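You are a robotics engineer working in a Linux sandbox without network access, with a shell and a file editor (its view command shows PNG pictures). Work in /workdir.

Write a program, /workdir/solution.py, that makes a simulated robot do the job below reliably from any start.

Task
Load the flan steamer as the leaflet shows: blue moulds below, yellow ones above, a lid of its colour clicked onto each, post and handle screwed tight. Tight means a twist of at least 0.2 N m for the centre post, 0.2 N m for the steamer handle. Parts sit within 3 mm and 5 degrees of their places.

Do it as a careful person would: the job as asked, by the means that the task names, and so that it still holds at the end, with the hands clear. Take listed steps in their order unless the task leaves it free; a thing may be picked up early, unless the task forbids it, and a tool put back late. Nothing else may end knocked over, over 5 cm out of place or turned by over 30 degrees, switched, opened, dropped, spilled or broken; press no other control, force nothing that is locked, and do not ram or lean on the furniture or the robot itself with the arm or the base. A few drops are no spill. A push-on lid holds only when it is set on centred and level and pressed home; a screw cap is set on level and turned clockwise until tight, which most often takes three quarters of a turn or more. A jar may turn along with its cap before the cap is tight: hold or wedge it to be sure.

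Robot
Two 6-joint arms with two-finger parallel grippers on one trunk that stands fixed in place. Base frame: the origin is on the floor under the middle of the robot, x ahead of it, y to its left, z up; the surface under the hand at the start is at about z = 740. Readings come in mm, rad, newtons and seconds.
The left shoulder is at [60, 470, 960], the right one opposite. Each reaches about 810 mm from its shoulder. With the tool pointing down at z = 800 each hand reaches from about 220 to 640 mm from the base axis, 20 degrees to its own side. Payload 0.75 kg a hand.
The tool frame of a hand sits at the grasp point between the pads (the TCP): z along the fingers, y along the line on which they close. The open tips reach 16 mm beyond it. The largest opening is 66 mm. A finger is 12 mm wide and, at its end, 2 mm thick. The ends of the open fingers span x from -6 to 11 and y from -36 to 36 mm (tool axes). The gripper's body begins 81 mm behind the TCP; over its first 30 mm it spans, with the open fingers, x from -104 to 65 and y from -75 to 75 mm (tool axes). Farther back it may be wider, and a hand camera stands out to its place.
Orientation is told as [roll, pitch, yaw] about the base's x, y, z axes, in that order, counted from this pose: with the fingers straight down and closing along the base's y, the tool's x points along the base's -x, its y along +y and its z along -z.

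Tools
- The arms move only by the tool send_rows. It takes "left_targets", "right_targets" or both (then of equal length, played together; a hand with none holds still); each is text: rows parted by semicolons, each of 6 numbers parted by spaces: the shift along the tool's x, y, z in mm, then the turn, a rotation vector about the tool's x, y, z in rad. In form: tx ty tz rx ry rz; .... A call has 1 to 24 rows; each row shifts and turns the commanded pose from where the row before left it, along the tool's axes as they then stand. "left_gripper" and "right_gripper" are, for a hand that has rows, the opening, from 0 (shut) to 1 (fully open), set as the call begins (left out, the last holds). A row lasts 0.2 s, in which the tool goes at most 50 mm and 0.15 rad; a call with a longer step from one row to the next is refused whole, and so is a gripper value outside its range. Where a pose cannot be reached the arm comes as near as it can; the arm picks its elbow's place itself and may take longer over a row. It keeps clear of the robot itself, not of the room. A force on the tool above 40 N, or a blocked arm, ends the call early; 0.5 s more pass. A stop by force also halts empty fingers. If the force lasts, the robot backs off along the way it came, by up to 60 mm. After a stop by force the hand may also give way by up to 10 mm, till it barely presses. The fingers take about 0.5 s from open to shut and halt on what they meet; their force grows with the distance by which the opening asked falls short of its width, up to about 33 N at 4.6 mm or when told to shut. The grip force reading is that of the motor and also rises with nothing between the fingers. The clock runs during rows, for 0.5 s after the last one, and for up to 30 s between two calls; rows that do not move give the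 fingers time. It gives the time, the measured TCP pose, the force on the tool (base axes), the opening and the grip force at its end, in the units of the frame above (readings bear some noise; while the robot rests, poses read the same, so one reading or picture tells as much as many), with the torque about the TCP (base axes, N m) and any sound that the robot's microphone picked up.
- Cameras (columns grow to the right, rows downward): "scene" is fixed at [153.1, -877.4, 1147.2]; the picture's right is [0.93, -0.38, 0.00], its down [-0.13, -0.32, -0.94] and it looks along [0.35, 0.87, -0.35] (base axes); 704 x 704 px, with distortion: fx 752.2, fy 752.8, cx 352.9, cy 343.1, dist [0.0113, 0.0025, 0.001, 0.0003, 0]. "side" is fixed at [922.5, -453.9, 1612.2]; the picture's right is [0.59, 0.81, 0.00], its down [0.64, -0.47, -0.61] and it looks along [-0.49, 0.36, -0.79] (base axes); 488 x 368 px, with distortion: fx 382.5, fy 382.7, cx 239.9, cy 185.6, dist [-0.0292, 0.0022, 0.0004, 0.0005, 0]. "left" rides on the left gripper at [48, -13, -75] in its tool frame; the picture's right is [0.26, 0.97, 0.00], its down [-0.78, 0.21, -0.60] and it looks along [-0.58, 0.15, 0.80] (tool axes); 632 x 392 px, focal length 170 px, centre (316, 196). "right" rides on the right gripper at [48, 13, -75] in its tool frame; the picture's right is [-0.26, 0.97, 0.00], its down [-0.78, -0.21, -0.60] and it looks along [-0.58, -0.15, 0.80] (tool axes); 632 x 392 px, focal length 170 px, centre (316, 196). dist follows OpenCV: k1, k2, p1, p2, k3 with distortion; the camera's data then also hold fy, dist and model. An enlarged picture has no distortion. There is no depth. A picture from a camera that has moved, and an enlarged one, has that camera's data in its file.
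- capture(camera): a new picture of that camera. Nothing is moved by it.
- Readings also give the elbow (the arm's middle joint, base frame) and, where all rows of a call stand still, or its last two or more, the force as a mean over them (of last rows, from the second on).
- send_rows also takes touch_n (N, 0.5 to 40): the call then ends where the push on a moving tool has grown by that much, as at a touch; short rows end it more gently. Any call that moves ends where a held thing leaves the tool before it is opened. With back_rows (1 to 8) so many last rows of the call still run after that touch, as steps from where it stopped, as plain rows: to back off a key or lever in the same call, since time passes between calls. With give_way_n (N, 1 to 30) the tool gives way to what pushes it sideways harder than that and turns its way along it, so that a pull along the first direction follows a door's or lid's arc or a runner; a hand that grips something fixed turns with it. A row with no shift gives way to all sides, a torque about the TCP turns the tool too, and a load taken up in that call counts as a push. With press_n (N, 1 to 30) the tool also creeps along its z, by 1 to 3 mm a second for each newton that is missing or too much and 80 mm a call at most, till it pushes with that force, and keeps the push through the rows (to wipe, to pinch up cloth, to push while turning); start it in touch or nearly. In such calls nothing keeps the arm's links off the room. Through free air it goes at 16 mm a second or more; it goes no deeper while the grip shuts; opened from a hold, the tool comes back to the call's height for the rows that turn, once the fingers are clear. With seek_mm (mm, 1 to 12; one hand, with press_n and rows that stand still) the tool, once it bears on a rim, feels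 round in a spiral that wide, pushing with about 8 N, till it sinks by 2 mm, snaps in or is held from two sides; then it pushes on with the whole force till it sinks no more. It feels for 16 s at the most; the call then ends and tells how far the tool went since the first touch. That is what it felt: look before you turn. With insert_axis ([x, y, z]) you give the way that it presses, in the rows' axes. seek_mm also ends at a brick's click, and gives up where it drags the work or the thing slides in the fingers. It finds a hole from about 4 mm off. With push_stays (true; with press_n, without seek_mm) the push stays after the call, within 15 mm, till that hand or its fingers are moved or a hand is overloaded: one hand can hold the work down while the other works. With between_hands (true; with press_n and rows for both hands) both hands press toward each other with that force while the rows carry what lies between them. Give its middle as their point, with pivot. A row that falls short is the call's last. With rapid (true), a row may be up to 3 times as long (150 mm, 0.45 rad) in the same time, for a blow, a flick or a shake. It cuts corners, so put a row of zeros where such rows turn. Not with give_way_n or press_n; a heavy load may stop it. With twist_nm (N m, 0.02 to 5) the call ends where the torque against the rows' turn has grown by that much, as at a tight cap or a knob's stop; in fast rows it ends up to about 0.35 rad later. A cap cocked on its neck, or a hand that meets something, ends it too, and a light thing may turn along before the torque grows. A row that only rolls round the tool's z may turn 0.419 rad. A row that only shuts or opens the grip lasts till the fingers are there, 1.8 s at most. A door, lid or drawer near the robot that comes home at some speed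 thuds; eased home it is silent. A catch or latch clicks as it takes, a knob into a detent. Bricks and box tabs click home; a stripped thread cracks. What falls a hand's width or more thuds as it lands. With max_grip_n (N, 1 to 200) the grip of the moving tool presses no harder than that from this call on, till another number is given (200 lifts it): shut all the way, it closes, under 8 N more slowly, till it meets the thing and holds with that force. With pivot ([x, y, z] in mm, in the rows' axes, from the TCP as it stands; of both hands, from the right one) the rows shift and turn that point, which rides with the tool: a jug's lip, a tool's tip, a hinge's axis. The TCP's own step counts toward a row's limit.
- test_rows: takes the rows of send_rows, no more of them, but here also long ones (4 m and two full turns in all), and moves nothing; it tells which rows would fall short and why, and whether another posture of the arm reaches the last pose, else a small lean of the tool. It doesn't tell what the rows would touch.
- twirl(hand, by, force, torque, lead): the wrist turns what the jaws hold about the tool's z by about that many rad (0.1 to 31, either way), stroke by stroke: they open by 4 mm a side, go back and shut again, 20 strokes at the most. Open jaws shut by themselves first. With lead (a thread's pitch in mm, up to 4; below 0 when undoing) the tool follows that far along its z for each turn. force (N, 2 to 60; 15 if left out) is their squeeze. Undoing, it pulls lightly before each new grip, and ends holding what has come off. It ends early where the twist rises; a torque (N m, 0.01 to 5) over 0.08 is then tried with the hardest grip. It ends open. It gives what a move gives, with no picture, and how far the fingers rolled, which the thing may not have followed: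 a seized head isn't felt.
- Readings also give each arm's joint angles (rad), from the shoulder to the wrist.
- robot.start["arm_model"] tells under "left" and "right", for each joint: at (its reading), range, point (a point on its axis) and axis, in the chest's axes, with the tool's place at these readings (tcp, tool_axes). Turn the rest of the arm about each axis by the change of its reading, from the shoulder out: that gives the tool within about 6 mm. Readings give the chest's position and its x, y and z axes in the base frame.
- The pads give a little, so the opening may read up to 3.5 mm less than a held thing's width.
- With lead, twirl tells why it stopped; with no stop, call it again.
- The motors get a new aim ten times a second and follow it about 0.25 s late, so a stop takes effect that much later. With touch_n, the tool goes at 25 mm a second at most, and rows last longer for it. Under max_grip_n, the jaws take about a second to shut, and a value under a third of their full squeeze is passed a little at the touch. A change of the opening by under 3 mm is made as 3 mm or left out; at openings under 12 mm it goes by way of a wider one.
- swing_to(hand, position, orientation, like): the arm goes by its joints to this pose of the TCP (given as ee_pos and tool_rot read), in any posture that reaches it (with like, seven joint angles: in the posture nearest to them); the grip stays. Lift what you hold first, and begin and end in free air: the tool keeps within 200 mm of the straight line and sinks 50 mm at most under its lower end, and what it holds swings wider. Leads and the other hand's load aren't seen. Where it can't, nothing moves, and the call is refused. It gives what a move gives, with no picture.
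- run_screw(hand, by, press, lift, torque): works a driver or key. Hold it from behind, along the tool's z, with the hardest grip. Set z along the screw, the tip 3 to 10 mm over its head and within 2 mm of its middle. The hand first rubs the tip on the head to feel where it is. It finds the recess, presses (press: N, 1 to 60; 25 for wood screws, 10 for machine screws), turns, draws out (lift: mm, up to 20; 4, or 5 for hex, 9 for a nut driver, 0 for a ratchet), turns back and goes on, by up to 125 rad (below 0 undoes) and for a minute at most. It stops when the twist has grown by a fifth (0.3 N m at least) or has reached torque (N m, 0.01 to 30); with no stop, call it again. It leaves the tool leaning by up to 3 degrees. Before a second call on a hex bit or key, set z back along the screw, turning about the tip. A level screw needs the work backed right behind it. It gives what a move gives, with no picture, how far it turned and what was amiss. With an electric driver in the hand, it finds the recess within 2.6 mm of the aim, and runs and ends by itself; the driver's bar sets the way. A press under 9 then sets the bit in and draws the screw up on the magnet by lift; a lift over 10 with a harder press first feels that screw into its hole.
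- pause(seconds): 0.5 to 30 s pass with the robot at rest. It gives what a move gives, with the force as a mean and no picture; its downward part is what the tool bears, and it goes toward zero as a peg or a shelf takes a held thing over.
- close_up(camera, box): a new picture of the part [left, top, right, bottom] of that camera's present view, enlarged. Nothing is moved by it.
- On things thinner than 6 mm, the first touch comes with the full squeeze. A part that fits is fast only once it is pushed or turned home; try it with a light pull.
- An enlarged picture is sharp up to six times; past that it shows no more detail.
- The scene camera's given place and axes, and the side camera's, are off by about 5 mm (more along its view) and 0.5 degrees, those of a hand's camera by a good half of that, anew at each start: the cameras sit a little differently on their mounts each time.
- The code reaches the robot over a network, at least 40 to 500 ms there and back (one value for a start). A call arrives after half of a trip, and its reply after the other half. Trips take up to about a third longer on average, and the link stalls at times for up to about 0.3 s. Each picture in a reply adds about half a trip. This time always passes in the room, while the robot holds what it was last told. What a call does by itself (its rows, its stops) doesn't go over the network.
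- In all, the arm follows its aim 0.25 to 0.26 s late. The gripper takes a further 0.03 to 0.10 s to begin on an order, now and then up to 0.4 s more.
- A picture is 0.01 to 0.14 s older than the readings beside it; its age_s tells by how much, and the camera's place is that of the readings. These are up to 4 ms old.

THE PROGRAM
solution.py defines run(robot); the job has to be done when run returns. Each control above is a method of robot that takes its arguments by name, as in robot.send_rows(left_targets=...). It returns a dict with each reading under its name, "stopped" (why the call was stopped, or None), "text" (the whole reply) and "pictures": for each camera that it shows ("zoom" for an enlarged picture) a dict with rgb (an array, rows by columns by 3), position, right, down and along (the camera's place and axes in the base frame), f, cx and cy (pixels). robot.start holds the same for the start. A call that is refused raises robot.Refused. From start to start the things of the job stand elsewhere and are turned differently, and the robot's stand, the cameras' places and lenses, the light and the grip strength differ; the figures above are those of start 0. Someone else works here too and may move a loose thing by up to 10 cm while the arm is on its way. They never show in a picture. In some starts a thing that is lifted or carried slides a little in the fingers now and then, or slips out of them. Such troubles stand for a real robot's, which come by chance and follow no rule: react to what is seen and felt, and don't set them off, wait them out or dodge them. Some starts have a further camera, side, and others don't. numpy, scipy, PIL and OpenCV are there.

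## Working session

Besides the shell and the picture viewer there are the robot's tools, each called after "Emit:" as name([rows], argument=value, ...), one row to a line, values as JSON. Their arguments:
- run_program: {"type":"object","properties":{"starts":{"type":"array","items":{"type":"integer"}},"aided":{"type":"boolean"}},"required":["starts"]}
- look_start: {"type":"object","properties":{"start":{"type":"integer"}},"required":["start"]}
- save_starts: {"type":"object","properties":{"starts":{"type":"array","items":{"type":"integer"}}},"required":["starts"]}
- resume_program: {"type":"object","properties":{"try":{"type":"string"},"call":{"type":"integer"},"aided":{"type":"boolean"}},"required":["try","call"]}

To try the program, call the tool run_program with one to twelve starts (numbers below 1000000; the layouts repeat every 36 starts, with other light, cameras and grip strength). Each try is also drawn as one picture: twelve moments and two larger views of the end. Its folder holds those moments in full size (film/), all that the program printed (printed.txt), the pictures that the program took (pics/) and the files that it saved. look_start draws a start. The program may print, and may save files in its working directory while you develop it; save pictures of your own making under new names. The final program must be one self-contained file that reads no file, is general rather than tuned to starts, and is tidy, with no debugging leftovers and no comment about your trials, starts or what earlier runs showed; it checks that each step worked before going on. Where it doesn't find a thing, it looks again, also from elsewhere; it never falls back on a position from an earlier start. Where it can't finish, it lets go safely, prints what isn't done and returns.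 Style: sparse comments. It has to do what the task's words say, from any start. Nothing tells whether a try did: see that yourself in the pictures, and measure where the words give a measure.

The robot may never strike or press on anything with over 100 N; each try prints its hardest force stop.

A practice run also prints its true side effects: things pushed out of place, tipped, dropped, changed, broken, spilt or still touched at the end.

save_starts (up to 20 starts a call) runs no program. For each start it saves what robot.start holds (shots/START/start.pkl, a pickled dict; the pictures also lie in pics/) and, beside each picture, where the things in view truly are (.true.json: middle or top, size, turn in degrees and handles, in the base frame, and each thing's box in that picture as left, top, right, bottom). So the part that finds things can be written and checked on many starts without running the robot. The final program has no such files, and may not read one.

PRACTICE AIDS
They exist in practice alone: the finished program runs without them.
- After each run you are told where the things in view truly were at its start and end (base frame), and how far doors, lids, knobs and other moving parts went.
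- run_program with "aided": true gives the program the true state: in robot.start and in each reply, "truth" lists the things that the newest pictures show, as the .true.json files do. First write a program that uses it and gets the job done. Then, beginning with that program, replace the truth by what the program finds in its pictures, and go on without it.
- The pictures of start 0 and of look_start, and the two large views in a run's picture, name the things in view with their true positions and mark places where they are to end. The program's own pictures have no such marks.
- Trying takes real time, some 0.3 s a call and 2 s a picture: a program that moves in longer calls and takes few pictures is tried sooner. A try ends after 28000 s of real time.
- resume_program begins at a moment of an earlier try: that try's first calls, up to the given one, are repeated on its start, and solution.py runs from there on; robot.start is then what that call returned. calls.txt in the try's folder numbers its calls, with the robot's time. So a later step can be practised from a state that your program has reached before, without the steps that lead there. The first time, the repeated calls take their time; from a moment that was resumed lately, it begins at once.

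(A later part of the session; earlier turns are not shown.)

```bash
cd /workdir/dev; cat p4_job.py
```

```text
# ---------------------------------------------------------------- the job

TILTS = np.array([15, 10, 20, 5, 25, 0, 30, 35, 40, 45, 47.5, 50, 52.5, 55, -15, -25, -35, -45]) * DEG
LYING, LYING_TILTS = 82 * DEG, np.array([90, 75, 105, 60, 120, -90, -75, -105, -60, -120]) * DEG
TURNS = np.arange(72) * 5 * DEG
COSTS = (1.15, 2.0, 4.0, 12.0)
NUDGES = [np.zeros(3), *(polar(r, a) for r, n in ((1.8, 6), (3.6, 10)) for a in np.arange(n) * 2 * np.pi / n)]
STOREYS = (("blue", POST_KIND), ("yellow", HANDLE_KIND))
FULL_KIND = Kind("full steamer", Shape((AXIS, (86, 0, "steel", 86, 158, "steel", 63, 174, "steel", 0, 174))), 0)
TIGHT = 0.24  # N m, with some to spare
FREE_RUN = 17.5  # rad of thread before a screw comes near its seat


def grasp_of(kind, tilt, turn=0.0):
    """The hand's pose in the frame of the thing that it pinches; a far mould is taken nearer to the fingertips."""
    R, far = tool_axes(turn, tilt), kind in MOULD_KINDS.values() and 49 * DEG < tilt < 56 * DEG
    return frame(kind.pinch * UP - R @ (kind.pad + [0, 0, 4.5 * far]), R)


def about(point, angle):
    return upright(point, angle) @ frame(-point)


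class Seat:
    """A place for a thing: on a part of the steamer or, with no base, on the table."""

    def __init__(self, kind, base, at, axes=np.eye(3)):
        self.kind, self.base, self.at, self.axes = kind, base, np.array(at, float), axes

    def pose(self, turn=0.0):
        pose = (self.base.pose if self.base else np.eye(4)) @ frame(self.at, self.axes @ rot(turn * UP))
        on_stud = self.base and self.kind in (RACK_KIND, *SCREWS)
        return upright(pose[:3, 3], yaw_of(pose)) if on_stud else pose

    def root(self):
        """The rack or pan by which the seat is found."""
        thing = self.base
        while thing.kind not in (RACK_KIND, PAN_KIND):
            thing = thing.base
        return thing

    def surroundings(self, margin):
        root, spot = self.root(), self.pose()[:3, 3]
        points = apply(root.pose, block((-84, -84, 0), (84, 84, 0), 14))
        return points[(np.hypot(*(points - spot).T[:2]) < 72 + margin)
                      & (np.hypot(*(points - root.at).T[:2]) < 85 + margin)]

    def takes(self, pose, across=2.6, up=2.6, lean=5 * DEG):
        off = inv(self.pose()) @ pose
        return apart(off[:3, 3], (0, 0)) < across and abs(off[2, 3]) < up and lean_of(off) < lean


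class Job(Bench):
    handle_ready, scene, alarms = False, None, 0

    # ---- planning

    def fits(self, arm, hand, thing, pose, base, margin):
        """Whether the open hand can come down to this pose, where it holds the thing, and rise again."""
        if arm.stretch(hand) > REACH + 11:
            return False
        kind, there = thing.kind, Thing(thing.kind, pose)
        others = self.around(hand[:3, 3], thing, within=420)
        fingers = apply(hand, hand_cloud(kind.gape)[len(HAND_BODY):])
        body = np.r_[apply(hand, HAND_BODY), arm.forearm(hand)]
        in_room = (body @ [1, 0, -0.4] + 0.4 * TABLE < max(pose[0, 3] + 20, 650)).all()  # the leaflet leans back
        return (in_room and body[:, 1].max() < max(pose[1, 3] + 90, 700)
                and headroom(body, pillars([*others, there]), margin) > margin / 2
                and headroom(fingers, pillars(t for t in others if t is not base), margin / 3) > 0.5
                and arm.reaches(hand) and arm.reaches(raised(hand, thing.shape.height - kind.pinch + 48), 7))

    def posture(self, arm, thing, pose, grasp, base=None):
        """The cost and the angle of the easiest turn of the grasp about the thing's axis."""
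        hands = np.array([pose @ upright((0, 0, 0), turn) @ grasp for turn in TURNS])
        easy = tool_axes(arm.bearing(pose[:3, 3]), 15 * DEG)
        costs = np.arccos(np.clip(((hands[:, :3, :3] * easy).sum((1, 2)) - 1) / 2, -1, 1)) + 3 * np.abs(hands[:, 2, 1])
        order = [k for k in np.argsort(costs) if abs(hands[k, 2, 1]) < 0.22 and hands[k, 2, 2] < -0.5]
        for margin, extra in ((14, 0), (6, 1.0)):
            for k in order:
                if self.fits(arm, hands[k], thing, pose, base, margin):
                    return costs[k] + extra + max(arm.stretch(hands[k]) - 550, 0) / 150, TURNS[k]
        return np.inf, None

    def turn_at(self, arm, thing, seat, grasp):
        turn = self.posture(arm, thing, seat.pose(), grasp, seat.base)[1]
        if turn is None:
            raise Trouble(f"the {thing.kind.name} can't be set down with this grasp")
        return turn

    def plan(self, thing, seats, most, tilts=TILTS):
        """The best (arm, grasp, seat) that takes the thing straight to one of the seats below this cost, or None."""
        best = most, None
        for arm in self.arms:
            for tilt in tilts:
                if abs(tilt - TILTS[0]) >= best[0]:
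                    continue
                cost, turn = self.posture(arm, thing, thing.level(), grasp_of(thing.kind, tilt))
                for seat in seats if cost < best[0] else ():
                    total = cost + self.posture(arm, thing, seat.pose(), grasp_of(thing.kind, tilt), seat.base)[0]
                    if total < best[0]:
                        best = total, (arm, grasp_of(thing.kind, tilt, turn), seat)
        return best[1]

    def handy(self, thing, pose):
        """Whether the thing is easy to take, even past the full steamer; standing, by the arm nearest the pan."""
        self.things.append(Thing(FULL_KIND, self.pan.pose))
        point, tilts = (self.pan.at, (15, 25, 35)) if lean_of(pose) < 45 * DEG else (pose[:3, 3], (50, 55))
        arm = self.nearest_arm(point)
        easy = all(any(self.posture(arm, thing, frame(polar(extra, arm.bearing(pose[:3, 3]))) @ pose,
                                    grasp_of(thing.kind, tilt * DEG))[0] < 0.8 for tilt in tilts)
                   for extra in (20, 0))
        self.things.pop()
        return easy

    def spare_seats(self, thing, lying, picky=True):
        """Free places on the table, the best first, if `picky` handy ones; lying, the foot points toward the arm."""
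        columns, shape = pillars(t for t in self.things if t is not thing)[1:], thing.shape
        spots, tried = block((300, -420 if lying else -200 if picky else -344, TABLE), (600, 620, TABLE), 12), []
        room = (np.linalg.norm(spots[:, None, :2] - columns[:, :2], axis=2) - columns[:, 2]).min(1)
        room -= max(shape.radius, shape.height / 2 * lying)
        for k in np.argsort(np.linalg.norm(spots[:, :2] - thing.at[:2], axis=1) + 15 * np.maximum(55 - room, 0)):
            if room[k] > 14 and all(apart(spots[k], spot) > 35 for spot in tried):
                tried.append(spots[k])
                for swing in (0, 0.55, -0.55)[:1 + 2 * lying]:
                    R = rot(polar(LYING * lying, self.nearest_arm(spots[k]).bearing(spots[k]) + swing + np.pi / 2))
                    foot = spots[k] - R[:, 2] * [1, 1, 0] * shape.height / 2 - (shape.outline @ R[2]).min() * UP
                    if not picky or self.handy(thing, frame(foot, R)):
                        yield Seat(thing.kind, None, foot, R)

    # ---- moving a thing

    def take_hold(self, arm, thing, grasp, look):
        kind = thing.kind
        clear = thing.cloud()[:, 2].max() - apply(thing.pose @ grasp, TIP)[2] + 8
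        self.travel(arm, raised(thing.level() @ grasp, clear + 30), kind.gape)
        look(30)
        if thing.base is None:
            self.review(arm)
        for _ in range(3):
            arm.move(raised(thing.pose @ grasp, clear), pace=20)
            look(6)
            if apart(apply(arm.hand, TIP), apply(thing.pose @ grasp, TIP)) < 2.5:
                break
        arm.move(thing.pose @ grasp, pace=20)
        if arm.hand[2, 3] > (thing.pose @ grasp)[2, 3] + 6:  # the fingertips bear on something
            arm.move(raised(arm.hand, 2), free=False)

    def close(self, arm, thing):
        arm.grip(0, 2)
        log("gripped", thing.kind.name, arm.width, arm.reply[arm.name + "_gripper_force"])  #D
        if abs(arm.width - thing.kind.width) > 5.5:
            words = f"the fingers missed the {thing.kind.name}"
            raise Trouble(words) if thing.base else self.doubt(thing, words)

    def pick(self, arm, thing, grasp, learn=True):
        self.take_hold(arm, thing, grasp, lambda search: self.sight(arm, thing, search, learn))
        self.close(arm, thing)
        held = inv(arm.hand) @ thing.pose
        thing.held = frame((0, -apply(held, thing.kind.pinch * UP)[1], 0)) @ held
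        arm.load, thing.floor = thing, None
        arm.move(raised(arm.hand, 25), pace=15)
        self.sight_load(arm, arm.view(thing.cloud(8, arm.hand @ thing.held)))

    def bring(self, arm, seat):
        """Takes the load to just above the seat; gives the function that tells the hand's pose for a height."""
        thing = arm.load
        turn = self.turn_at(arm, thing, seat, inv(thing.held))
        goal = lambda height: raised(seat.pose(turn), height) @ inv(thing.held)
        self.travel(arm, goal(18 + thing.kind.engage if seat.base else 55), focus=thing.held[:3, 3])
        return goal

    def look_at_seat(self, arm, seat, search, touching=False):
        thing, root = arm.load, seat.root()
        view = arm.view(np.r_[seat.surroundings(search), thing.cloud(5, arm.hand @ thing.held)])
        seen = self.sight_load(arm, view)
        if thing.kind is not RACK_KIND:
            self.sight_family(arm, view, root, search, steady=len(self.family(root)) > 3 and not touching)
        elif search > 10 and self.pan_change(self.scene) > 0.08 * 3 ** self.alarms:  # a rack hides its seat
            self.alarms += 1
            raise self.astray(arm, "the steamer has been moved")
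        log("   off", difference(thing.pose, seat.pose())[:5] * [1, 1, 1, 57, 57])  #D
        return seen

    def insert(self, arm, seat):
        thing, engage, rack, askew = arm.load, arm.load.kind.engage, arm.load.kind is RACK_KIND, 0
        goal = self.bring(arm, seat)
        self.look_at_seat(arm, seat, 30)
        for _ in range(4):
            arm.move(goal(engage + 4), pace=12, focus=thing.held[:3, 3])
            self.look_at_seat(arm, seat, 3)
            if seat.takes(thing.pose, 0.9, engage + 8, 2 * DEG):
                break
        for k, nudge in enumerate(NUDGES if rack else NUDGES[:7]):
            if k:
                arm.move(raised(arm.hand, 3), frame(nudge) @ goal(engage + 3), pace=8, focus=thing.held[:3, 3])
            for _ in range(2):
                arm.move(frame(nudge) @ goal(max(engage - 8, -2)), pace=6, focus=thing.held[:3, 3], free=False)
                miss = (arm.hand @ thing.held)[:3, 3] - seat.pose()[:3, 3]
                log("   down", k, miss, arm.reply[arm.name + "_wrist_force"])  #D
                if miss[2] < engage - 2.8 or k or apart(miss, nudge) < 0.8:
                    break
                nudge = -miss * [1, 1, 0]
            if miss[2] < engage - 2.8:
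                if engage > 8:
                    arm.move(frame(nudge) @ goal(-2), pace=8, focus=thing.held[:3, 3], free=False)
                if not self.look_at_seat(arm, seat, 3, True) and thing.kind in SCREWS:
                    break
                if seat.takes(thing.pose, 4, 3, 6 * DEG):
                    return
                arm.move(raised(arm.hand, engage + 3), pace=8, focus=thing.held[:3, 3])
                self.look_at_seat(arm, seat, 3)
                askew += 1
                if rack and askew > 1:
                    break
        words = f"the {thing.kind.name} doesn't go into its place"
        raise self.astray(arm, words) if rack else Trouble(words)

    def let_go(self, arm, thing):
        arm.load = None
        arm.grip(thing.kind.gape, 2)
        arm.move(raised(arm.hand, thing.shape.height - thing.kind.pinch + 40), pace=15)

    def set_aside(self, arm, lying, *planned):
        thing = arm.load
        for seat in chain(planned, self.spare_seats(thing, lying), self.spare_seats(thing, lying, picky=False)):
            if self.posture(arm, thing, seat.pose(), inv(thing.held))[1] is not None:
                goal = self.bring(arm, seat)
                self.sight_load(arm, arm.view(thing.cloud(8, arm.hand @ thing.held)))
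                self.review(arm)
                self.touch_down(arm, goal)
                thing.pose, thing.floor = arm.hand @ thing.held, TABLE if lean_of(seat.pose()) < DEG else None
                return self.let_go(arm, thing)
        self.touch_down(arm, lambda height, hand=arm.hand: raised(hand, height - headroom(
            thing.cloud(0, hand @ thing.held), pillars(t for t in self.things if t is not thing), 0)))
        thing.pose = arm.hand @ thing.held
        self.forget(thing)
        self.let_go(arm, thing)

    @staticmethod
    def touch_down(arm, goal):
        """Lowers the load in steps until the hand stays behind."""
        for height in (7, 1, -4, -9, -14):
            arm.move(goal(height), pace=12, focus=arm.load.held[:3, 3], free=height > 5)
            log("   touch", height, arm.hand[2, 3] - goal(0)[2, 3], arm.reply[arm.name + "_wrist_force"])  #D
            if height < 5 and arm.hand[2, 3] - goal(height)[2, 3] > 2.8:
                break

    def relay(self, thing, most, lying=False):
        """Stands or lays a thing where it can be taken better; tells whether there was a way to, below this cost."""
        tilts = [tilt for tilt in (LYING_TILTS if lying else TILTS) if any(
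            self.posture(arm, thing, thing.level(), grasp_of(thing.kind, tilt))[0] < most for arm in self.arms)]
        for seat in self.spare_seats(thing, lying) if tilts else ():
            plan = self.plan(thing, [seat], most, tilts)
            if plan:
                arm, grasp, _ = plan
                log("RELAY", thing.kind.name, thing.at, arm.name, seat.at, "lean", lean_of(thing.level()) / DEG, "lying" * lying, "tilt", np.arctan2(np.hypot(*grasp[:2, 2]), -grasp[2, 2]) / DEG)  #D
                self.tune(arm)
                self.pick(arm, thing, grasp)
                self.set_aside(arm, lying, seat)
                return True
        return False

    def bring_forward(self, handle):
        """The handle's stand may lie where the full steamer bars the way to it."""
        if handle.floor and not self.handy(handle, handle.level()):
            any(self.relay(handle, most) for most in COSTS)
        self.handle_ready = True

    # ---- the steps

    def mount(self, seats):
        """Puts one more loose thing into one of the seats."""
        kind = seats[0].kind
        for thing in self.loose(kind):
            for seat in seats:
                if seat.takes(thing.pose, 3.5, 3.5) and kind not in LID_KINDS.values():
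                    return self.adopt(thing, seat)
        shoulder = self.nearest_arm(self.pan.at).shoulder
        thing = max(self.loose(kind), key=lambda t: apart(t.at, shoulder) + 1e4 * (t.floor is None))
        lean, handy = lean_of(thing.level()), self.handy(thing, thing.level())
        for reserve, most in product(sorted({self.left.reserve, 0, -8, -16}, reverse=True), COSTS):
< truncated lines 284-295 >
...  log("MOUNT", kind.name, thing.at, arm.name, "tilt", np.arcsin(-grasp[2, 0]) / DEG, seat.at, "reserve", reserve)  #D
        self.tune(arm)
        if kind is RACK_KIND:
            self.look_at_stud(arm, thing, grasp, seat)
        self.pick(arm, thing, grasp, learn=kind is not RACK_KIND)
        arm.snapped = False
        self.insert(arm, seat)
        if kind in LID_KINDS.values():
            self.click_on(arm, seat)
            return self.let_go(arm, thing)
        thing.pose = arm.hand @ thing.held
        self.let_go(arm, thing)
        self.check(arm, thing, seat)

    def look_at_stud(self, arm, rack, grasp, seat):
        """Looks with the empty hand from where it will hold the rack, which then hides the stud."""
        turn, root = self.turn_at(arm, rack, seat, grasp), seat.root()
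        for height, search in ((STUD + 50, 30), (STUD + 10, 4)):
            self.travel(arm, raised(seat.pose(turn) @ grasp, height), FULL_WIDTH)
            self.sight_family(arm, arm.view(root.cloud(search + 5)), root, search, learn=True)
        self.scene = self.overview()

    def click_on(self, arm, seat):
        """Presses the held lid until it clicks."""
        lid = arm.load
        for attempt in range(3):
            if attempt:
                self.insert(arm, seat)
            before, arm.load = arm.hand, None
            try:
                for force in (8, 15, 21, 26, 30, 33):
                    if not arm.snapped:
                        arm.push(-force * UP, lid.kind.pad)
                        log("   press", force, arm.hand[:3, 3] - before[:3, 3], arm.reply[arm.name + "_wrist_force"], arm.snapped)  #D
            except Stopped:
                arm.sync()
                arm.move(before, pace=8, free=False)
            arm.push(-2 * UP, lid.kind.pad)
            if arm.snapped:
                return self.adopt(lid, seat)
            arm.load = lid
            arm.move(raised(before, 10), pace=10)
        raise Trouble(f"the {lid.kind.name} didn't click")

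    def check(self, arm, thing, seat):
        """Looks whether the thing that was let go sits in its seat."""
        view, rack = arm.view(np.r_[seat.surroundings(12), thing.cloud(5)]), thing.kind is RACK_KIND
        if not rack:
            self.sight_family(arm, view, seat.root(), 4)
        guess = seat.pose(yaw_of(thing.pose) - yaw_of(seat.pose()))
        spread = (2, 1.5, 0.008, 0.03) if thing.kind in SCREWS else (3, 3, 0.03, 0.03)
        fit = self.fit(view, thing, guess, spread=spread, search=4, search_yaw=0.35 * rack)
        show("check " + thing.kind.name, fit)  #D
        log("   placed", difference(fit.pose, guess) * [1, 1, 1, 57, 57, 57])  #D
        if not (fit.good(0.4 if thing.kind in SCREWS else 0.55) and seat.takes(fit.pose, 4 + 2 * rack, 4, 6 * DEG)):
            self.forget(thing)
            raise Trouble(f"the {thing.kind.name} doesn't sit in its place")
        thing.pose = fit.pose
        self.adopt(thing, seat)

    @staticmethod
    def adopt(thing, seat):
        """Counts the thing as a part of the steamer; a mould has some play in its ring."""
        pose = seat.pose(yaw_of(thing.pose) - yaw_of(seat.pose()))
        play = (thing.at - pose[:3, 3]) * [1, 1, 0] * (thing.kind in MOULD_KINDS.values())
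        sunk = (LID_REST - LID_HOME) * UP * (thing.kind in LID_KINDS.values())
        thing.pose = frame(play / max(np.linalg.norm(play) / PLAY, 1) - sunk) @ pose
        thing.base, thing.home, thing.floor = seat.base, seat.at, None
        if thing.kind is RACK_KIND:
            thing.floor = TABLE + BOSS + (HUB + POST_HEAD) * (seat.base.kind is POST_KIND)

    def stroke(self, thing, least):
        """An arm and a tilt with which the thing can be turned about its axis, and half the angle of a stroke."""
        pose = upright(thing.at)
        for half in [h for h in (2.75, 1.4, 1.0, 0.7, 0.5, 0.3) if h >= least or h == 0.3]:
            for tilt in np.array([0] if half > 2 else [5, 10, 15, 20, 25, 30, 35]) * DEG:
                for arm in sorted(self.arms, key=lambda arm: apart(arm.shoulder, thing.at)):
                    hands = [pose @ grasp_of(thing.kind, tilt, arm.bearing(thing.at) + part * half)
                             for part in (1, -1, 0.5, -0.5, 0)]
                    if all(self.fits(arm, hand, thing, pose, thing.base, 6) for hand in hands):
                        return arm, tilt, half
        raise Trouble(f"no hand can turn the {thing.kind.name}")

    def swing(self, arm, axis, angle, width=None, **options):
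        """Turns the hand about an upright axis, anticlockwise."""
        n = int(abs(angle) / 0.135) + 1
        poses = [about(axis, angle * (k + 1) / n) @ arm.hand for k in range(n)]
        arm.move(*poses, width=width, free=width is not None, **options)

    def align(self, rack):
        """Turns the rack, by its hub or by a lid's knob, to stand to the pan's ears as the leaflet shows."""
        arm = self.nearest_arm(rack.at)
        self.tune(arm)
        self.look_from(arm, rack.at, 330)
        view = arm.view(np.r_[rack.cloud(20), self.pan.cloud(22)])
        self.sight_family(arm, view, rack, 20)
        self.pan.pose = upright(self.pan.at, self.heading(view))
        angle, members = wrap(yaw_of(self.pan.pose) - yaw_of(rack.pose), 120 * DEG), self.family(rack)
        log("ALIGN", angle / DEG, rack.trims)  #D
        if abs(angle) < (2 + 0.8 * rack.trims) * DEG or rack.trims > 4:
            if abs(angle) > 5 * DEG:
                print(f"A rack stands turned by {abs(angle) / DEG:.0f} degrees from the leaflet's picture.")
            rack.aligned_with, rack.trims = len(members), 0
            return
        rack.trims += 1
        knobs = [t for t in members if t.kind in LID_KINDS.values()]
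        if knobs:
            thing = min(knobs, key=lambda t: apart(t.at, arm.shoulder))
            tilt, (_, turn) = min(((tilt, self.posture(arm, thing, thing.pose, grasp_of(thing.kind, tilt), thing.base))
                                   for tilt in TILTS[:8]), key=lambda option: option[1][0])
            if turn is None:
                raise Trouble("no hand can turn the rack")
            angle = np.clip(angle, -0.3, 0.3)
        else:
            thing, (arm, tilt, half) = rack, self.stroke(rack, 0.5)
            angle = np.clip(angle, -2 * half, 2 * half)
            turn = arm.bearing(rack.at) - angle / 2 - yaw_of(rack.pose)
        look = lambda search: self.sight_family(arm, arm.view(rack.cloud(search + 5)), rack, search)
        self.take_hold(arm, thing, grasp_of(thing.kind, tilt, turn), look)
        goal = yaw_of(rack.pose) + angle
        self.close(arm, thing)
        for _ in range(4):
            self.swing(arm, rack.at, angle)
            self.carry_along(rack, about(rack.at, angle * (abs(angle) > 0.07)) @ rack.pose)
            look(4)
            angle = wrap(goal - yaw_of(rack.pose))
            log("   left to turn", angle / DEG)  #D
            if abs(angle) < 0.9 * DEG:
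                break
        self.let_go(arm, thing)

    def tighten(self, screw):
        """Runs the post or the handle down its thread stroke by stroke, then twists it tight in small steps."""
        rack, kind = screw.base, screw.kind
        arm, tilt, half = self.stroke(screw, 0)
        log("TIGHTEN", arm.name, tilt / DEG, half)  #D
        self.tune(arm)

        def look(search):
            self.sight_family(arm, arm.view(np.r_[rack.cloud(search), screw.cloud(5)]), rack, search)
            screw.pose = upright(screw.at, yaw_of(screw.pose))

        def turn_to(spin, width=None, pace=0.41, **options):
            """Spin counts anticlockwise from the arm's own bearing."""
            if tilt == 0:
                return arm.roll(arm.side * arm.q[5] - spin, width, pace, **options)
            now = wrap(azimuth_of(arm.hand) - arm.bearing(screw.at))
            poses = [upright(screw.at) @ grasp_of(kind, tilt, arm.bearing(screw.at) + s)
                     for s in np.linspace(now, spin, int(abs(spin - now) / min(pace, 0.135)) + 2)[1:]]
            arm.move(*poses, width=width, free=width is not None, **options)

        self.take_hold(arm, screw, grasp_of(kind, tilt, arm.bearing(screw.at) - yaw_of(screw.pose)), look)
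        gape, limit = kind.width + 13, screw.turned + 2.5 * FREE_RUN
        while screw.turned < limit and not screw.tight:
            turn_to(half, gape)
            self.close(arm, screw)
            screw.turned += 2 * half
            turn_to(-half, pace=0.41 if screw.turned < FREE_RUN else 0.05, twist_nm=0.11)
            log("   stroke", screw.turned, arm.q[5], arm.reply[arm.name + "_ft_torque"], arm.hand[:3, 3] - screw.at, arm.reply["stopped"])  #D
            if arm.reply["stopped"] or arm.twist > 0.7 * TIGHT:
                arm.grip(gape)
                arm.sync()
                turn_to(min(half, 1.0), gape)
                self.close(arm, screw)
                screw.tight = self.twist_home(arm, screw, tilt)
            arm.grip(gape)
        screw.home = HUB * UP
        screw.pose = upright(apply(rack.pose, screw.home), yaw_of(screw.pose))
        self.let_go(arm, screw)
        if not screw.tight:
            raise Trouble(f"the {kind.name} doesn't get tight")

    def twist_home(self, arm, screw, tilt):
        """The post is twisted harder, so that it doesn't turn on with the upper rack when the handle gets tight."""
        twists, wanted = [0.0], TIGHT + (0.17 if screw.kind is POST_KIND else 0.05)
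        while len(twists) < 17 and np.mean(twists[-2:]) < wanted:
            if tilt == 0:
                arm.roll(0.045)
            else:
                self.swing(arm, screw.at, -0.045, twist=-min(max(twists), wanted))
            twists.append(arm.twist)
            log("   twist", arm.twist, arm.reply[arm.name + "_wrist_force"], *peek(self))  #D
        log("   twists", np.round(twists[1:], 2).tolist())  #D
        return np.convolve(twists, [0.5, 0.5]).max() >= TIGHT

    def sitter(self, seat):
        return next((t for t in self.all(seat.kind) if t.base is seat.base
                     and apart(t.at, seat.pose()[:3, 3]) < 20), None)

    def to_do(self):
        """The first step of the leaflet that is not done: its words, and the call that takes it."""
        base, height = self.pan, BOSS
        for colour, screw_kind in STOREYS:
            seats = [Seat(RACK_KIND, base, height * UP)]
            rack = self.sitter(seats[0])
            if rack:
                seats = [Seat(MOULD_KINDS[colour], rack, ring) for ring in RINGS]
                if all(map(self.sitter, seats)):
                    seats = [Seat(LID_KINDS[colour], self.sitter(seat), LID_REST * UP) for seat in seats]
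                if all(map(self.sitter, seats)):
                    seats = [Seat(screw_kind, rack, (HUB + THREAD) * UP)]
                if rack.aligned_with < len(self.family(rack)) in (1, 7):
                    return "turning the rack", self.align, rack
            free = [seat for seat in seats if not self.sitter(seat)]
            if free:
                return f"setting a {free[0].kind.name} in its place", self.mount, free
            base, height = self.sitter(seats[0]), POST_HEAD
            if not base.tight:
                return f"tightening the {screw_kind.name}", self.tighten, base
            if not self.handle_ready and self.loose(HANDLE_KIND):
                return "bringing the handle within reach", self.bring_forward, self.loose(HANDLE_KIND)[0]
        return None

    def recover(self, trouble=None):
        """Frees the hands after a step that went wrong; a load is stood on the table."""
        for arm, other in (self.arms, self.arms[::-1]):
            if arm in self.parked and not arm.load:
                continue
            thing = arm.load
            if thing and arm.width < 0.6 * thing.kind.width:
                thing.pose, arm.load = arm.hand @ thing.held, None
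                self.forget(thing)
            if not arm.load and arm.width > 6:
                arm.grip(arm.width + 14, 2)
            if arm.path([raised(arm.hand, 45)], 15) and (arm.load or arm.reserve < 16):
                arm.sync()
                if arm.hand[2, 3] < TABLE + 200:
                    arm.move(raised(arm.hand, 45), pace=15)
            else:
                arm.untwist()
            if arm.load:
                self.sight_load(arm, arm.view(thing.cloud(12, arm.hand @ thing.held)))
                if isinstance(trouble, Astray):  # the load waits to one side while the free hand finds the steamer
                    self.bring(arm, Seat(thing.kind, None, (440, 480 * arm.side, TABLE + 110)))
                    self.parked.append(arm)
                    self.seek_pan(other)
                self.set_aside(arm, lean_of(inv(thing.held) @ frame(R=DOWN)) > 58 * DEG)

    def work(self):
        """Gives None when all is done, else the step at which it gave up."""
        words, setbacks, trouble, known = "finding the parts", 0, None, {kind: kind.count for kind in KINDS}
        while setbacks < 30:
            try:
                if trouble:
                    self.recover(trouble)
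                if self.missing(PAN_KIND):
                    self.survey()
                for kind in KINDS:
                    if len(self.all(kind)) < known[kind]:
                        self.search(kind)
                    known[kind] = len(self.all(kind))
                mark(self, words)  #D
                if not self.to_do():
                    return None
                words, step, subject = self.to_do()
                if step == self.mount and not self.loose(subject[0].kind):
                    self.search(subject[0].kind)
                    if not self.loose(subject[0].kind):
                        return f"{words} (none was found)"
                step(subject)
                trouble = None
            except Exception as error:
                print(f"While {words}: {error}.")
                log("TROUBLE", error, "" if isinstance(error, (Trouble, self.robot.Refused)) else __import__("traceback").format_exc())  #D
                setbacks, trouble = setbacks + 1, error
            for arm in self.arms:
                arm.reserve = (max(arm.reserve, 0) + 8) % 32 if isinstance(trouble, Short) else 0
        return words

    def withdraw(self):
        """Takes both hands clear; a load that is left is set down first."""
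        for attempt in range(3):
            try:
                if attempt or any(arm.load for arm in self.arms):
                    self.recover()
                for arm in self.arms:
                    if arm not in self.parked:
                        self.park(arm)
                return
            except Exception as error:
                print(f"While withdrawing: {error}.")


def run(robot):
    job = Job(robot)
    undone = job.work()
    job.withdraw()
    print(f"Not done: {undone}, and all that follows." if undone else "The steamer is loaded.")
```

```bash
cd /workdir/dev; sed -n 280,298p p4_job.py; cat p2_arm.py
```

```text
        shoulder = self.nearest_arm(self.pan.at).shoulder
        thing = max(self.loose(kind), key=lambda t: apart(t.at, shoulder) + 1e4 * (t.floor is None))
        lean, handy = lean_of(thing.level()), self.handy(thing, thing.level())
        for reserve, most in product(sorted({self.left.reserve, 0, -8, -16}, reverse=True), COSTS):
            self.left.reserve = self.right.reserve = reserve
            plan = lean < 30 * DEG and self.plan(thing, seats, most)
            if plan:
                break
            if (thing.floor is None or not handy) and self.relay(thing, most):
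                return
            if most > 3 and lean > 45 * DEG and LYING in kind.leans and not handy and self.relay(thing, most, True):
                return
        else:
            raise self.doubt(thing, f"the {kind.name} can't be taken where it lies")
        arm, grasp, seat = plan
        log("MOUNT", kind.name, thing.at, arm.name, "tilt", np.arcsin(-grasp[2, 0]) / DEG, seat.at, "reserve", reserve)  #D
        self.tune(arm)
        if kind is RACK_KIND:
            self.look_at_stud(arm, thing, grasp, seat)


# ---------------------------------------------------------------- the arms

TIP = np.array([3.5, 0.0, 16.0])
FULL_WIDTH, WRIST, REACH = 66.0, 200.0, 590.0
JOINTS = [0, 1, 3, 4, 5, 6]
STIFFNESS = np.array([43, 250, 227, 10, 37, 10]) * 1e3
DOWN = np.diag([-1.0, 1.0, -1.0])


class Trouble(Exception):
    """A step went wrong and has to be taken again."""


class Stopped(Trouble):
    """The robot ended a move by itself."""


class Short(Trouble):
    """The arm has no way to where it should go."""


class Astray(Trouble):
    """The steamer may stand somewhere else than it did."""


def tool_axes(azimuth, tilt):
    """Fingers down, then tilted outward about the line on which they close."""
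    return rot([0, 0, azimuth]) @ rot([0, -tilt, 0]) @ DOWN


def azimuth_of(hand):
    return np.arctan2(-hand[0, 1], hand[1, 1])


def finger(side, width, heights=(0, 45, 62)):
    return TIP + [(x, side * (width / 2 + y), -h) for h in heights for x in (-4.8 - 0.34 * h, 4.8 + 0.21 * h)
                  for y in (0.09 * h, 2.4 + 0.4 * h)]


def blinds(width):
    """The parts of the hand that its camera sees, as convex clouds."""
    root = ((17, -32), (24, -38), (28, -47), (28, -70), (-26, -70), (-22, -45))
    return [*(finger(side, width) for side in (1, -1)), block((-32, -76, -68), (20, 76, -68), 200),
            *(np.array([(x, side * (width / 2 + y), z) for x, z in root for y in (8, 27)]) for side in (1, -1))]


def block(low, high, step=16):
    axes = [np.linspace(a, b, int(np.ceil((b - a) / step)) + 1) for a, b in zip(low, high)]
    return np.array(np.meshgrid(*axes)).reshape(3, -1).T


HAND_BODY = np.r_[block((-32, -76, -102), (28, 76, -68)), block((28, -25, -92), (65, 25, -62)),
                  block((-110, -25, -138), (-32, 25, -88), 26), block((-33, -36, -230), (33, 36, -102), 33)]


def hand_cloud(width):
    heights = np.arange(0, 80, 8)
    return np.r_[HAND_BODY, finger(1, width, heights), finger(-1, width, heights)]


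def blend(A, B, part):
    return nudged(A, part * difference(B, A))


class Arm:
    """One arm. `hand` is its true pose, from the joint readings and their offsets as learnt from pictures."""

    def __init__(self, robot, name):
        self.robot, self.name, self.side = robot, name, 1 if name == "left" else -1
        start, model = robot.start, robot.start["arm_model"][name]
        chest = frame(start["chest position"], orthonormal(np.transpose(start["chest axes"])))
        self.home, self.limits = np.array(model["at"])[JOINTS], np.array(model["range"])[JOINTS]
        self.points = apply(chest, model["point"])[JOINTS]
        self.axes = np.array(model["axis"])[JOINTS] @ chest[:3, :3].T
        self.axes /= np.linalg.norm(self.axes, axis=1)[:, None]
        self.tool = chest @ frame(model["tcp"], orthonormal(np.transpose(model["tool_axes"])))
        self.shoulder = self.points[1]
        self.offsets, self.variance = np.zeros(6), np.diag(np.array([5, 12, 12, 50, 50, 40]) ** 2 * 1e-6)
        self.extra_lag, self.origin = np.zeros((2, 6)), np.zeros(3)
        self.load, self.snapped, self.mount_found, self.reserve = None, False, False, 0
        self.take(start)
        self.aim = self.q.copy()
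        s = self.side
        self.mount = frame((48.1, -12.85 * s, -75), orthonormal(
            [[0.2562 * s, -0.7758, -0.5767], [0.9666, 0.2057 * s, 0.1527 * s], [0, -0.5966, 0.8025]]))

    def take(self, reply):
        self.reply = reply
        self.q = np.array(reply[self.name + "_joint angles"])[JOINTS]
        self.width = reply[self.name + "_width"]
        self.snapped |= any(sound in str(reply.get("heard")) for sound in ("snap", "click"))
        record(self, reply)  #D
        return reply

    @property
    def hand(self):
        return self.fk(self.q + self.offsets)

    @property
    def twist(self):
        """The torque against a clockwise turn, less the joints' own friction."""
        return self.reply[self.name + "_ft_torque"][2] - 0.13

    def chain(self, q):
        T, axes, points = np.eye(4), [], []
        for axis, point, angle in zip(self.axes, self.points, q - self.home):
            axes.append(T[:3, :3] @ axis)
            points.append(apply(T, point))
            R = rot(axis * angle)
            T = T @ frame(point - R @ point, R)
        return T @ self.tool, np.array(axes), np.array(points)

    def fk(self, q):
        return self.chain(q)[0]

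    def jacobian(self, q, point):
        _, axes, points = self.chain(q)
        return np.r_[np.cross(axes, point - points).T, axes.T]

    def ik(self, goal, q):
        """Joint readings at which the hand truly has this pose, or None."""
        q = q + self.offsets
        for _ in range(30):
            pose = self.fk(q)
            step = np.linalg.lstsq(self.jacobian(q, pose[:3, 3]), difference(goal, pose), rcond=None)[0]
            q = q + step / max(1, np.abs(step).max() / 0.3)
            if np.abs(step).max() < 1e-4:
                return q - self.offsets
        return None

    def allows(self, q, margin):
        """Whether the joints keep this share of their margins from the limits and from a straight or twisted wrist."""
        room = np.ptp(self.limits, axis=1) / 2 - margin * np.array([0.14, 0.025, 0.14, 0.14, 0.14, 0.14])
        return (q is not None and q[4] > 0.15 + 0.15 * margin and abs(q[3]) < 1.8 - 0.5 * margin
                and (np.abs(q - self.limits.mean(1)) < room).all())

    def stretch(self, goal):
        return np.linalg.norm(goal[:3, 3] - WRIST * goal[:3, 2] - self.shoulder)

    def posture(self, goal):
        bearing = self.bearing(goal[:3, 3] - WRIST * goal[:3, 2])
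        guess = np.array([-self.side * bearing, 0.5, 1.3, 0, 1.2, self.side * wrap(azimuth_of(goal) - bearing)])
        return self.ik(goal, guess)

    def reaches(self, goal, extra=0):
        """A reserve below 0 lets the arm go nearer to its limits; a load in hand leaves less than a plan does."""
        reserve = min(self.reserve, 0) - 9 if self.load else self.reserve
        return (self.stretch(goal) <= min(REACH + extra - reserve, REACH + 11)
                and self.allows(self.posture(goal), np.clip(1 + reserve / 22, 0.15, 1)))

    def forearm(self, hand):
        """Points under the forearm, taken as level."""
        wrist = hand[:3, 3] - WRIST * hand[:3, 2]
        return np.array([wrist - polar(back, self.bearing(wrist), 45) for back in range(0, 200, 30)])

    def shift(self, by):
        self.points, self.shoulder, self.origin = self.points + by, self.shoulder + by, self.origin + by
        self.tool = frame(by) @ self.tool

    def bearing(self, point):
        return np.arctan2(point[1] - self.shoulder[1], point[0] - self.shoulder[0])

    def calibrate(self, fit, height):
        """Learns the joints' offsets from a thing known to stand level at this height; gives the change of pose."""
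        before, pose = self.hand, fit.pose
        H = self.jacobian(self.q + self.offsets, pose[:3, 3])[2:5]
        noise = np.linalg.inv(fit.information + fit.prior)[2:5, 2:5] * 4 + np.diag([2.0, 0.006, 0.006]) ** 2
        error = np.array([height - pose[2, 3], pose[1, 2], -pose[0, 2]])
        gain = self.variance @ H.T @ np.linalg.inv(H @ self.variance @ H.T + noise)
        self.offsets = self.offsets + gain @ error
        self.variance = (np.eye(6) - gain @ H) @ self.variance + np.diag([0, 0.3, 0.3, 0.6, 0.6, 0.3]) ** 2 * 1e-6
        return self.hand @ inv(before)

    def find_mount(self, picture):
        """Corrects the camera's place on the hand by the outlines of the fingertips."""
        view, lines = View(picture, self.mount), []
        for side in (1, -1):
            corner = finger(side, self.width, (0, 34))
            for a, b, n in ((7, 3, 30), (2, 0, 12), (0, 4, 30)):
                along = np.linspace(0.1, 0.9, n)[:, None] * (corner[b] - corner[a])
                lines.append(np.c_[corner[a] + along, np.tile(side * (corner[a] - corner[b]), (n, 1))])
        points, tangents = np.hsplit(np.concatenate(lines), 2)
        normals = (view.project(points + 1e-3 * tangents) - view.project(points))[:, ::-1] * [1, -1]
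        normals /= np.linalg.norm(normals, axis=1)[:, None]
        shifts, scale = block([-14] * 3, [14] * 3, 1.4), view.scale(TIP)
        uv = view.project((points[::3] + shifts[:, None]).reshape(-1, 3)).reshape(len(shifts), -1, 2)
        outside, inside = (cv2.remap(view.look, (uv + s * scale * normals[::3]).astype(np.float32), None,
                                     cv2.INTER_LINEAR, borderMode=cv2.BORDER_REPLICATE) for s in (1.4, -1.4))
        contrast = 2 * np.linalg.norm((outside - inside)[..., :2], axis=2) + np.maximum(outside - inside, 0)[..., 2]
        eye, prior = self.mount[:3, 3], np.diag(1 / np.array([6, 6, 6, 0.008, 0.008, 0.008]) ** 2)
        change = np.r_[shifts[np.minimum(contrast, 0.45).sum(1).argmax()], 0, 0, 0]
        for reach in (2.5, 1.5, 1, 1, 1):
            reach, moved = int(np.ceil(reach * scale)), apply(nudged(frame(eye), change), points - eye)
            offsets = view.match(view.project(moved), normals, np.zeros_like(points), reach)
            weight = np.nan_to_num(2 / (1 + (2 * offsets / reach) ** 2) ** 2)
            J = view.jacobian(moved, normals, eye + change[:3])
            change += np.linalg.solve(J.T * weight @ J + prior, J.T @ np.nan_to_num(weight * offsets) - prior @ change)
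        self.mount_found = np.mean(np.abs(offsets) < 0.4 * scale) > 0.8 and np.abs(change[3:]).max() < 0.8 * DEG
        log("mount", self.name, change * [1, 1, 1, 57, 57, 57], np.mean(np.abs(offsets) < 0.4 * scale))  #D
        if self.mount_found:
            self.mount = frame(eye) @ inv(nudged(frame(eye), change)) @ self.mount

    def view(self, points=None):
        """A picture of the hand's camera, enlarged to show the given points."""
        camera, zoom = self.hand @ self.mount, 1
        lens = self.robot.start["pictures"][self.name]
        size = np.array(lens["rgb"].shape[1::-1])
        if points is not None:
            local = apply(inv(camera), points)
            uv = np.clip(local[:, :2] / np.maximum(local[:, 2:], 3) * lens["f"] + [lens["cx"], lens["cy"]], 0, size)
            zoom = min((size / (np.ptp(uv, axis=0) + 10)).min(), 5.5)
        if zoom > 1.2:
            half = size / zoom / 2
            middle = np.clip((uv.min(0) + uv.max(0)) / 2, half, size - half)
            box = [int(round(v)) for v in (*(middle - half), *(middle + half))]
            picture = self.robot.close_up(camera=self.name, box=box)["pictures"]["zoom"]
        else:
            picture = self.robot.capture(camera=self.name)["pictures"][self.name]
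        return View(picture, camera, [apply(self.hand, cloud) for cloud in blinds(self.width)])

    def lag(self, q, rising):
        """How far each joint's command lies from the joint, as friction and weight hold it back."""
        lever = apart(self.chain(q)[2][4], self.shoulder)
        up, down = [4.5, -0.016 * lever, -2, 2.5, 3, 5], [-4.5, -0.07 * lever, -19, -2.5, -3, -5]
        return np.where(rising, up, down) * 1e-3 + np.where(rising, self.extra_lag[1], self.extra_lag[0])

    def sync(self, q=None):
        """Sets the commanded pose outright, which rows then count from."""
        q = self.q if q is None else q
        aim = q + (self.lag(q, True) + self.lag(q, False)) / 2
        pose = frame(-self.origin) @ self.fk(aim)
        R = pose[:3, :3] @ DOWN
        angles = [np.arctan2(R[2, 1], R[2, 2]), -np.arcsin(R[2, 0]), np.arctan2(R[1, 0], R[0, 0])]
        reply = self.robot.swing_to(hand=self.name, position=pose[:3, 3].tolist(),
                                    orientation=[float(a) for a in angles], like=np.insert(q, 2, 0).tolist())
        self.aim = aim
        self.take(reply)

    def untwist(self):
        """Takes an arm that has got into a bad posture up into free air and swings it into an easy one."""
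        for _ in range(int(max(TABLE + 300 - self.hand[2, 3], 0) / 40)):
            rows = "%.2f %.2f %.2f 0 0 0" % tuple(40 * UP @ self.hand[:3, :3])
            self.take(self.robot.send_rows(**{self.name + "_targets": rows}))
        bearing = self.bearing(self.hand[:3, 3])
        self.sync(self.posture(frame(self.shoulder + polar(400, bearing, 80), tool_axes(bearing, 0))))

    def send(self, rows, width=None, **options):
        if width is not None:
            options[self.name + "_gripper"] = float(np.clip(width / FULL_WIDTH, 0, 1))
        options[self.name + "_targets"] = "; ".join(" ".join(f"{v:.5f}" for v in row) for row in rows)
        reply = self.take(self.robot.send_rows(**options))
        if reply["stopped"]:
            self.aim = self.q.copy()
        if self.load and self.width < 0.6 * self.load.kind.width:
            raise Trouble(f"the {self.load.kind.name} slipped out of the fingers")
        if reply["stopped"] and "torque" not in str(reply["stopped"]):
            raise Stopped(f"the {self.name} hand was {reply['stopped']}")
        if "out of reach" in reply["text"]:
            raise Stopped(f"the {self.name} hand fell short")
        return reply

    def play(self, rows, width, **options):
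        """Sends any number of rows; tells whether all were run."""
        return not any(self.send(rows[k:k + 24], width, **options)["stopped"] for k in range(0, len(rows), 24))

    def grip(self, width, rows=1, **options):
        return self.send(np.zeros((rows, 6)), width, **options)

    def path(self, goals, pace):
        """Joint readings along straight lines through the goals, one for each row, or None."""
        path, pose = [self.q], self.hand
        for goal in goals:
            step = difference(goal, pose)
            n = int(np.ceil(max(np.linalg.norm(step[:3]) / pace, np.linalg.norm(step[3:]) / 0.14, 1)))
            parts = [*np.arange(n + 1) / n]
            while len(parts) > 1:
                q = self.ik(blend(pose, goal, parts[1]), path[-1])
                if q is not None and np.abs(q - path[-1]).max() > 0.25 and parts[1] - parts[0] > 0.1 / n:
                    parts.insert(1, (parts[0] + parts[1]) / 2)
                elif self.allows(q, 0.1):
                    path, parts = [*path, q], parts[1:]
                else:
                    return None
            pose = goal
        return path[1:]

    def move(self, *goals, pace=40.0, focus=TIP, width=None, free=True, twist=0.0, **options):
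        """Moves through the goals, placing the point `focus` of the hand as exactly as the joints allow.

        `twist` is a torque about the vertical (N m) that the joints have to bear on the way."""
        path = self.path(goals, pace)
        if path is None:
            raise Short(f"the {self.name} hand can't reach {goals[-1][:3, 3].round()}")
        # The wrist's joints stick and slip, so small turns are left out and the others make up for them.
        idle = np.abs(np.array(path) - self.q).max(0) < [0, 0, 0, 0.01, 0.01, 0.015]
        for q in path:
            J = self.jacobian(q + self.offsets, apply(self.fk(q + self.offsets), focus))[:3]
            q[:3] += np.linalg.solve(J[:, :3], J @ (idle * (q - self.q)))
            q[idle] = self.q[idle]
        at, first, rows, rising, moved = self.q.copy(), self.q, [], np.zeros(6, bool), np.zeros(6)
        for q in path:
            going = np.abs(q - at) > 0.0009
            moved = np.where(going & (rising != (q > at)), 0, moved) + going * np.abs(q - at)
            rising, at = np.where(going, q > at, rising), np.where(going, q, at)
            aim = np.where(going, q + self.lag(q, rising) + 1e3 * twist * self.chain(q)[1][:, 2] / STIFFNESS, self.aim)
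            rows += self.rows(self.fk(self.aim), self.fk(aim))
            self.aim = aim
        if self.play(rows + [np.zeros(6)], width, **options) and free:
            miss = np.clip(at - self.q, -0.012, 0.012) * np.where(moved > 0.012, 0.35, 0.1 * (moved > 0))
            self.extra_lag += miss * np.where([~rising, rising], 1, 0.25)
        log("  move", self.name[0], len(rows), apply(self.hand, focus) - apply(goals[-1], focus), "dq", ((self.q - at) * 1e3).round(), "by", ((at - first) * 1e3).round(), "F", self.reply[self.name + "_wrist_force"], level=2)  #D

    def roll(self, angle, width=None, pace=0.41, **options):
        """Turns the last joint alone; clockwise from above for a hand that points down."""
        n = int(abs(angle) / pace) + 1
        self.aim = self.aim - [0, 0, 0, 0, 0, self.side * angle]
        self.play([[0, 0, 0, 0, 0, angle / n]] * n + [np.zeros(6)], width, **options)

    def push(self, force, focus=TIP, rows=3):
        """Bears on what the point `focus` of the hand touches with this force, by the joints' own springiness."""
        torque = force @ self.jacobian(self.q + self.offsets, apply(self.hand, focus))[:3]
        rising, falling = self.lag(self.q, True), self.lag(self.q, False)
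        share = 0.5 + 0.5 * np.tanh(torque / STIFFNESS / 0.02)
        aim = self.q + share * rising + (1 - share) * falling + torque / STIFFNESS
        rows, self.aim = self.rows(self.fk(self.aim), self.fk(aim), rows), aim
        return self.send(rows)

    @staticmethod
    def rows(A, B, least=1):
        step = difference(B, A)
        n = max(int(max(np.linalg.norm(step[:3]) / 49.5, np.linalg.norm(step[3:]) / 0.148)) + 1, least)
        return [(step.reshape(2, 3) @ blend(A, B, k / n)[:3, :3]).ravel() / n for k in range(n)]
```

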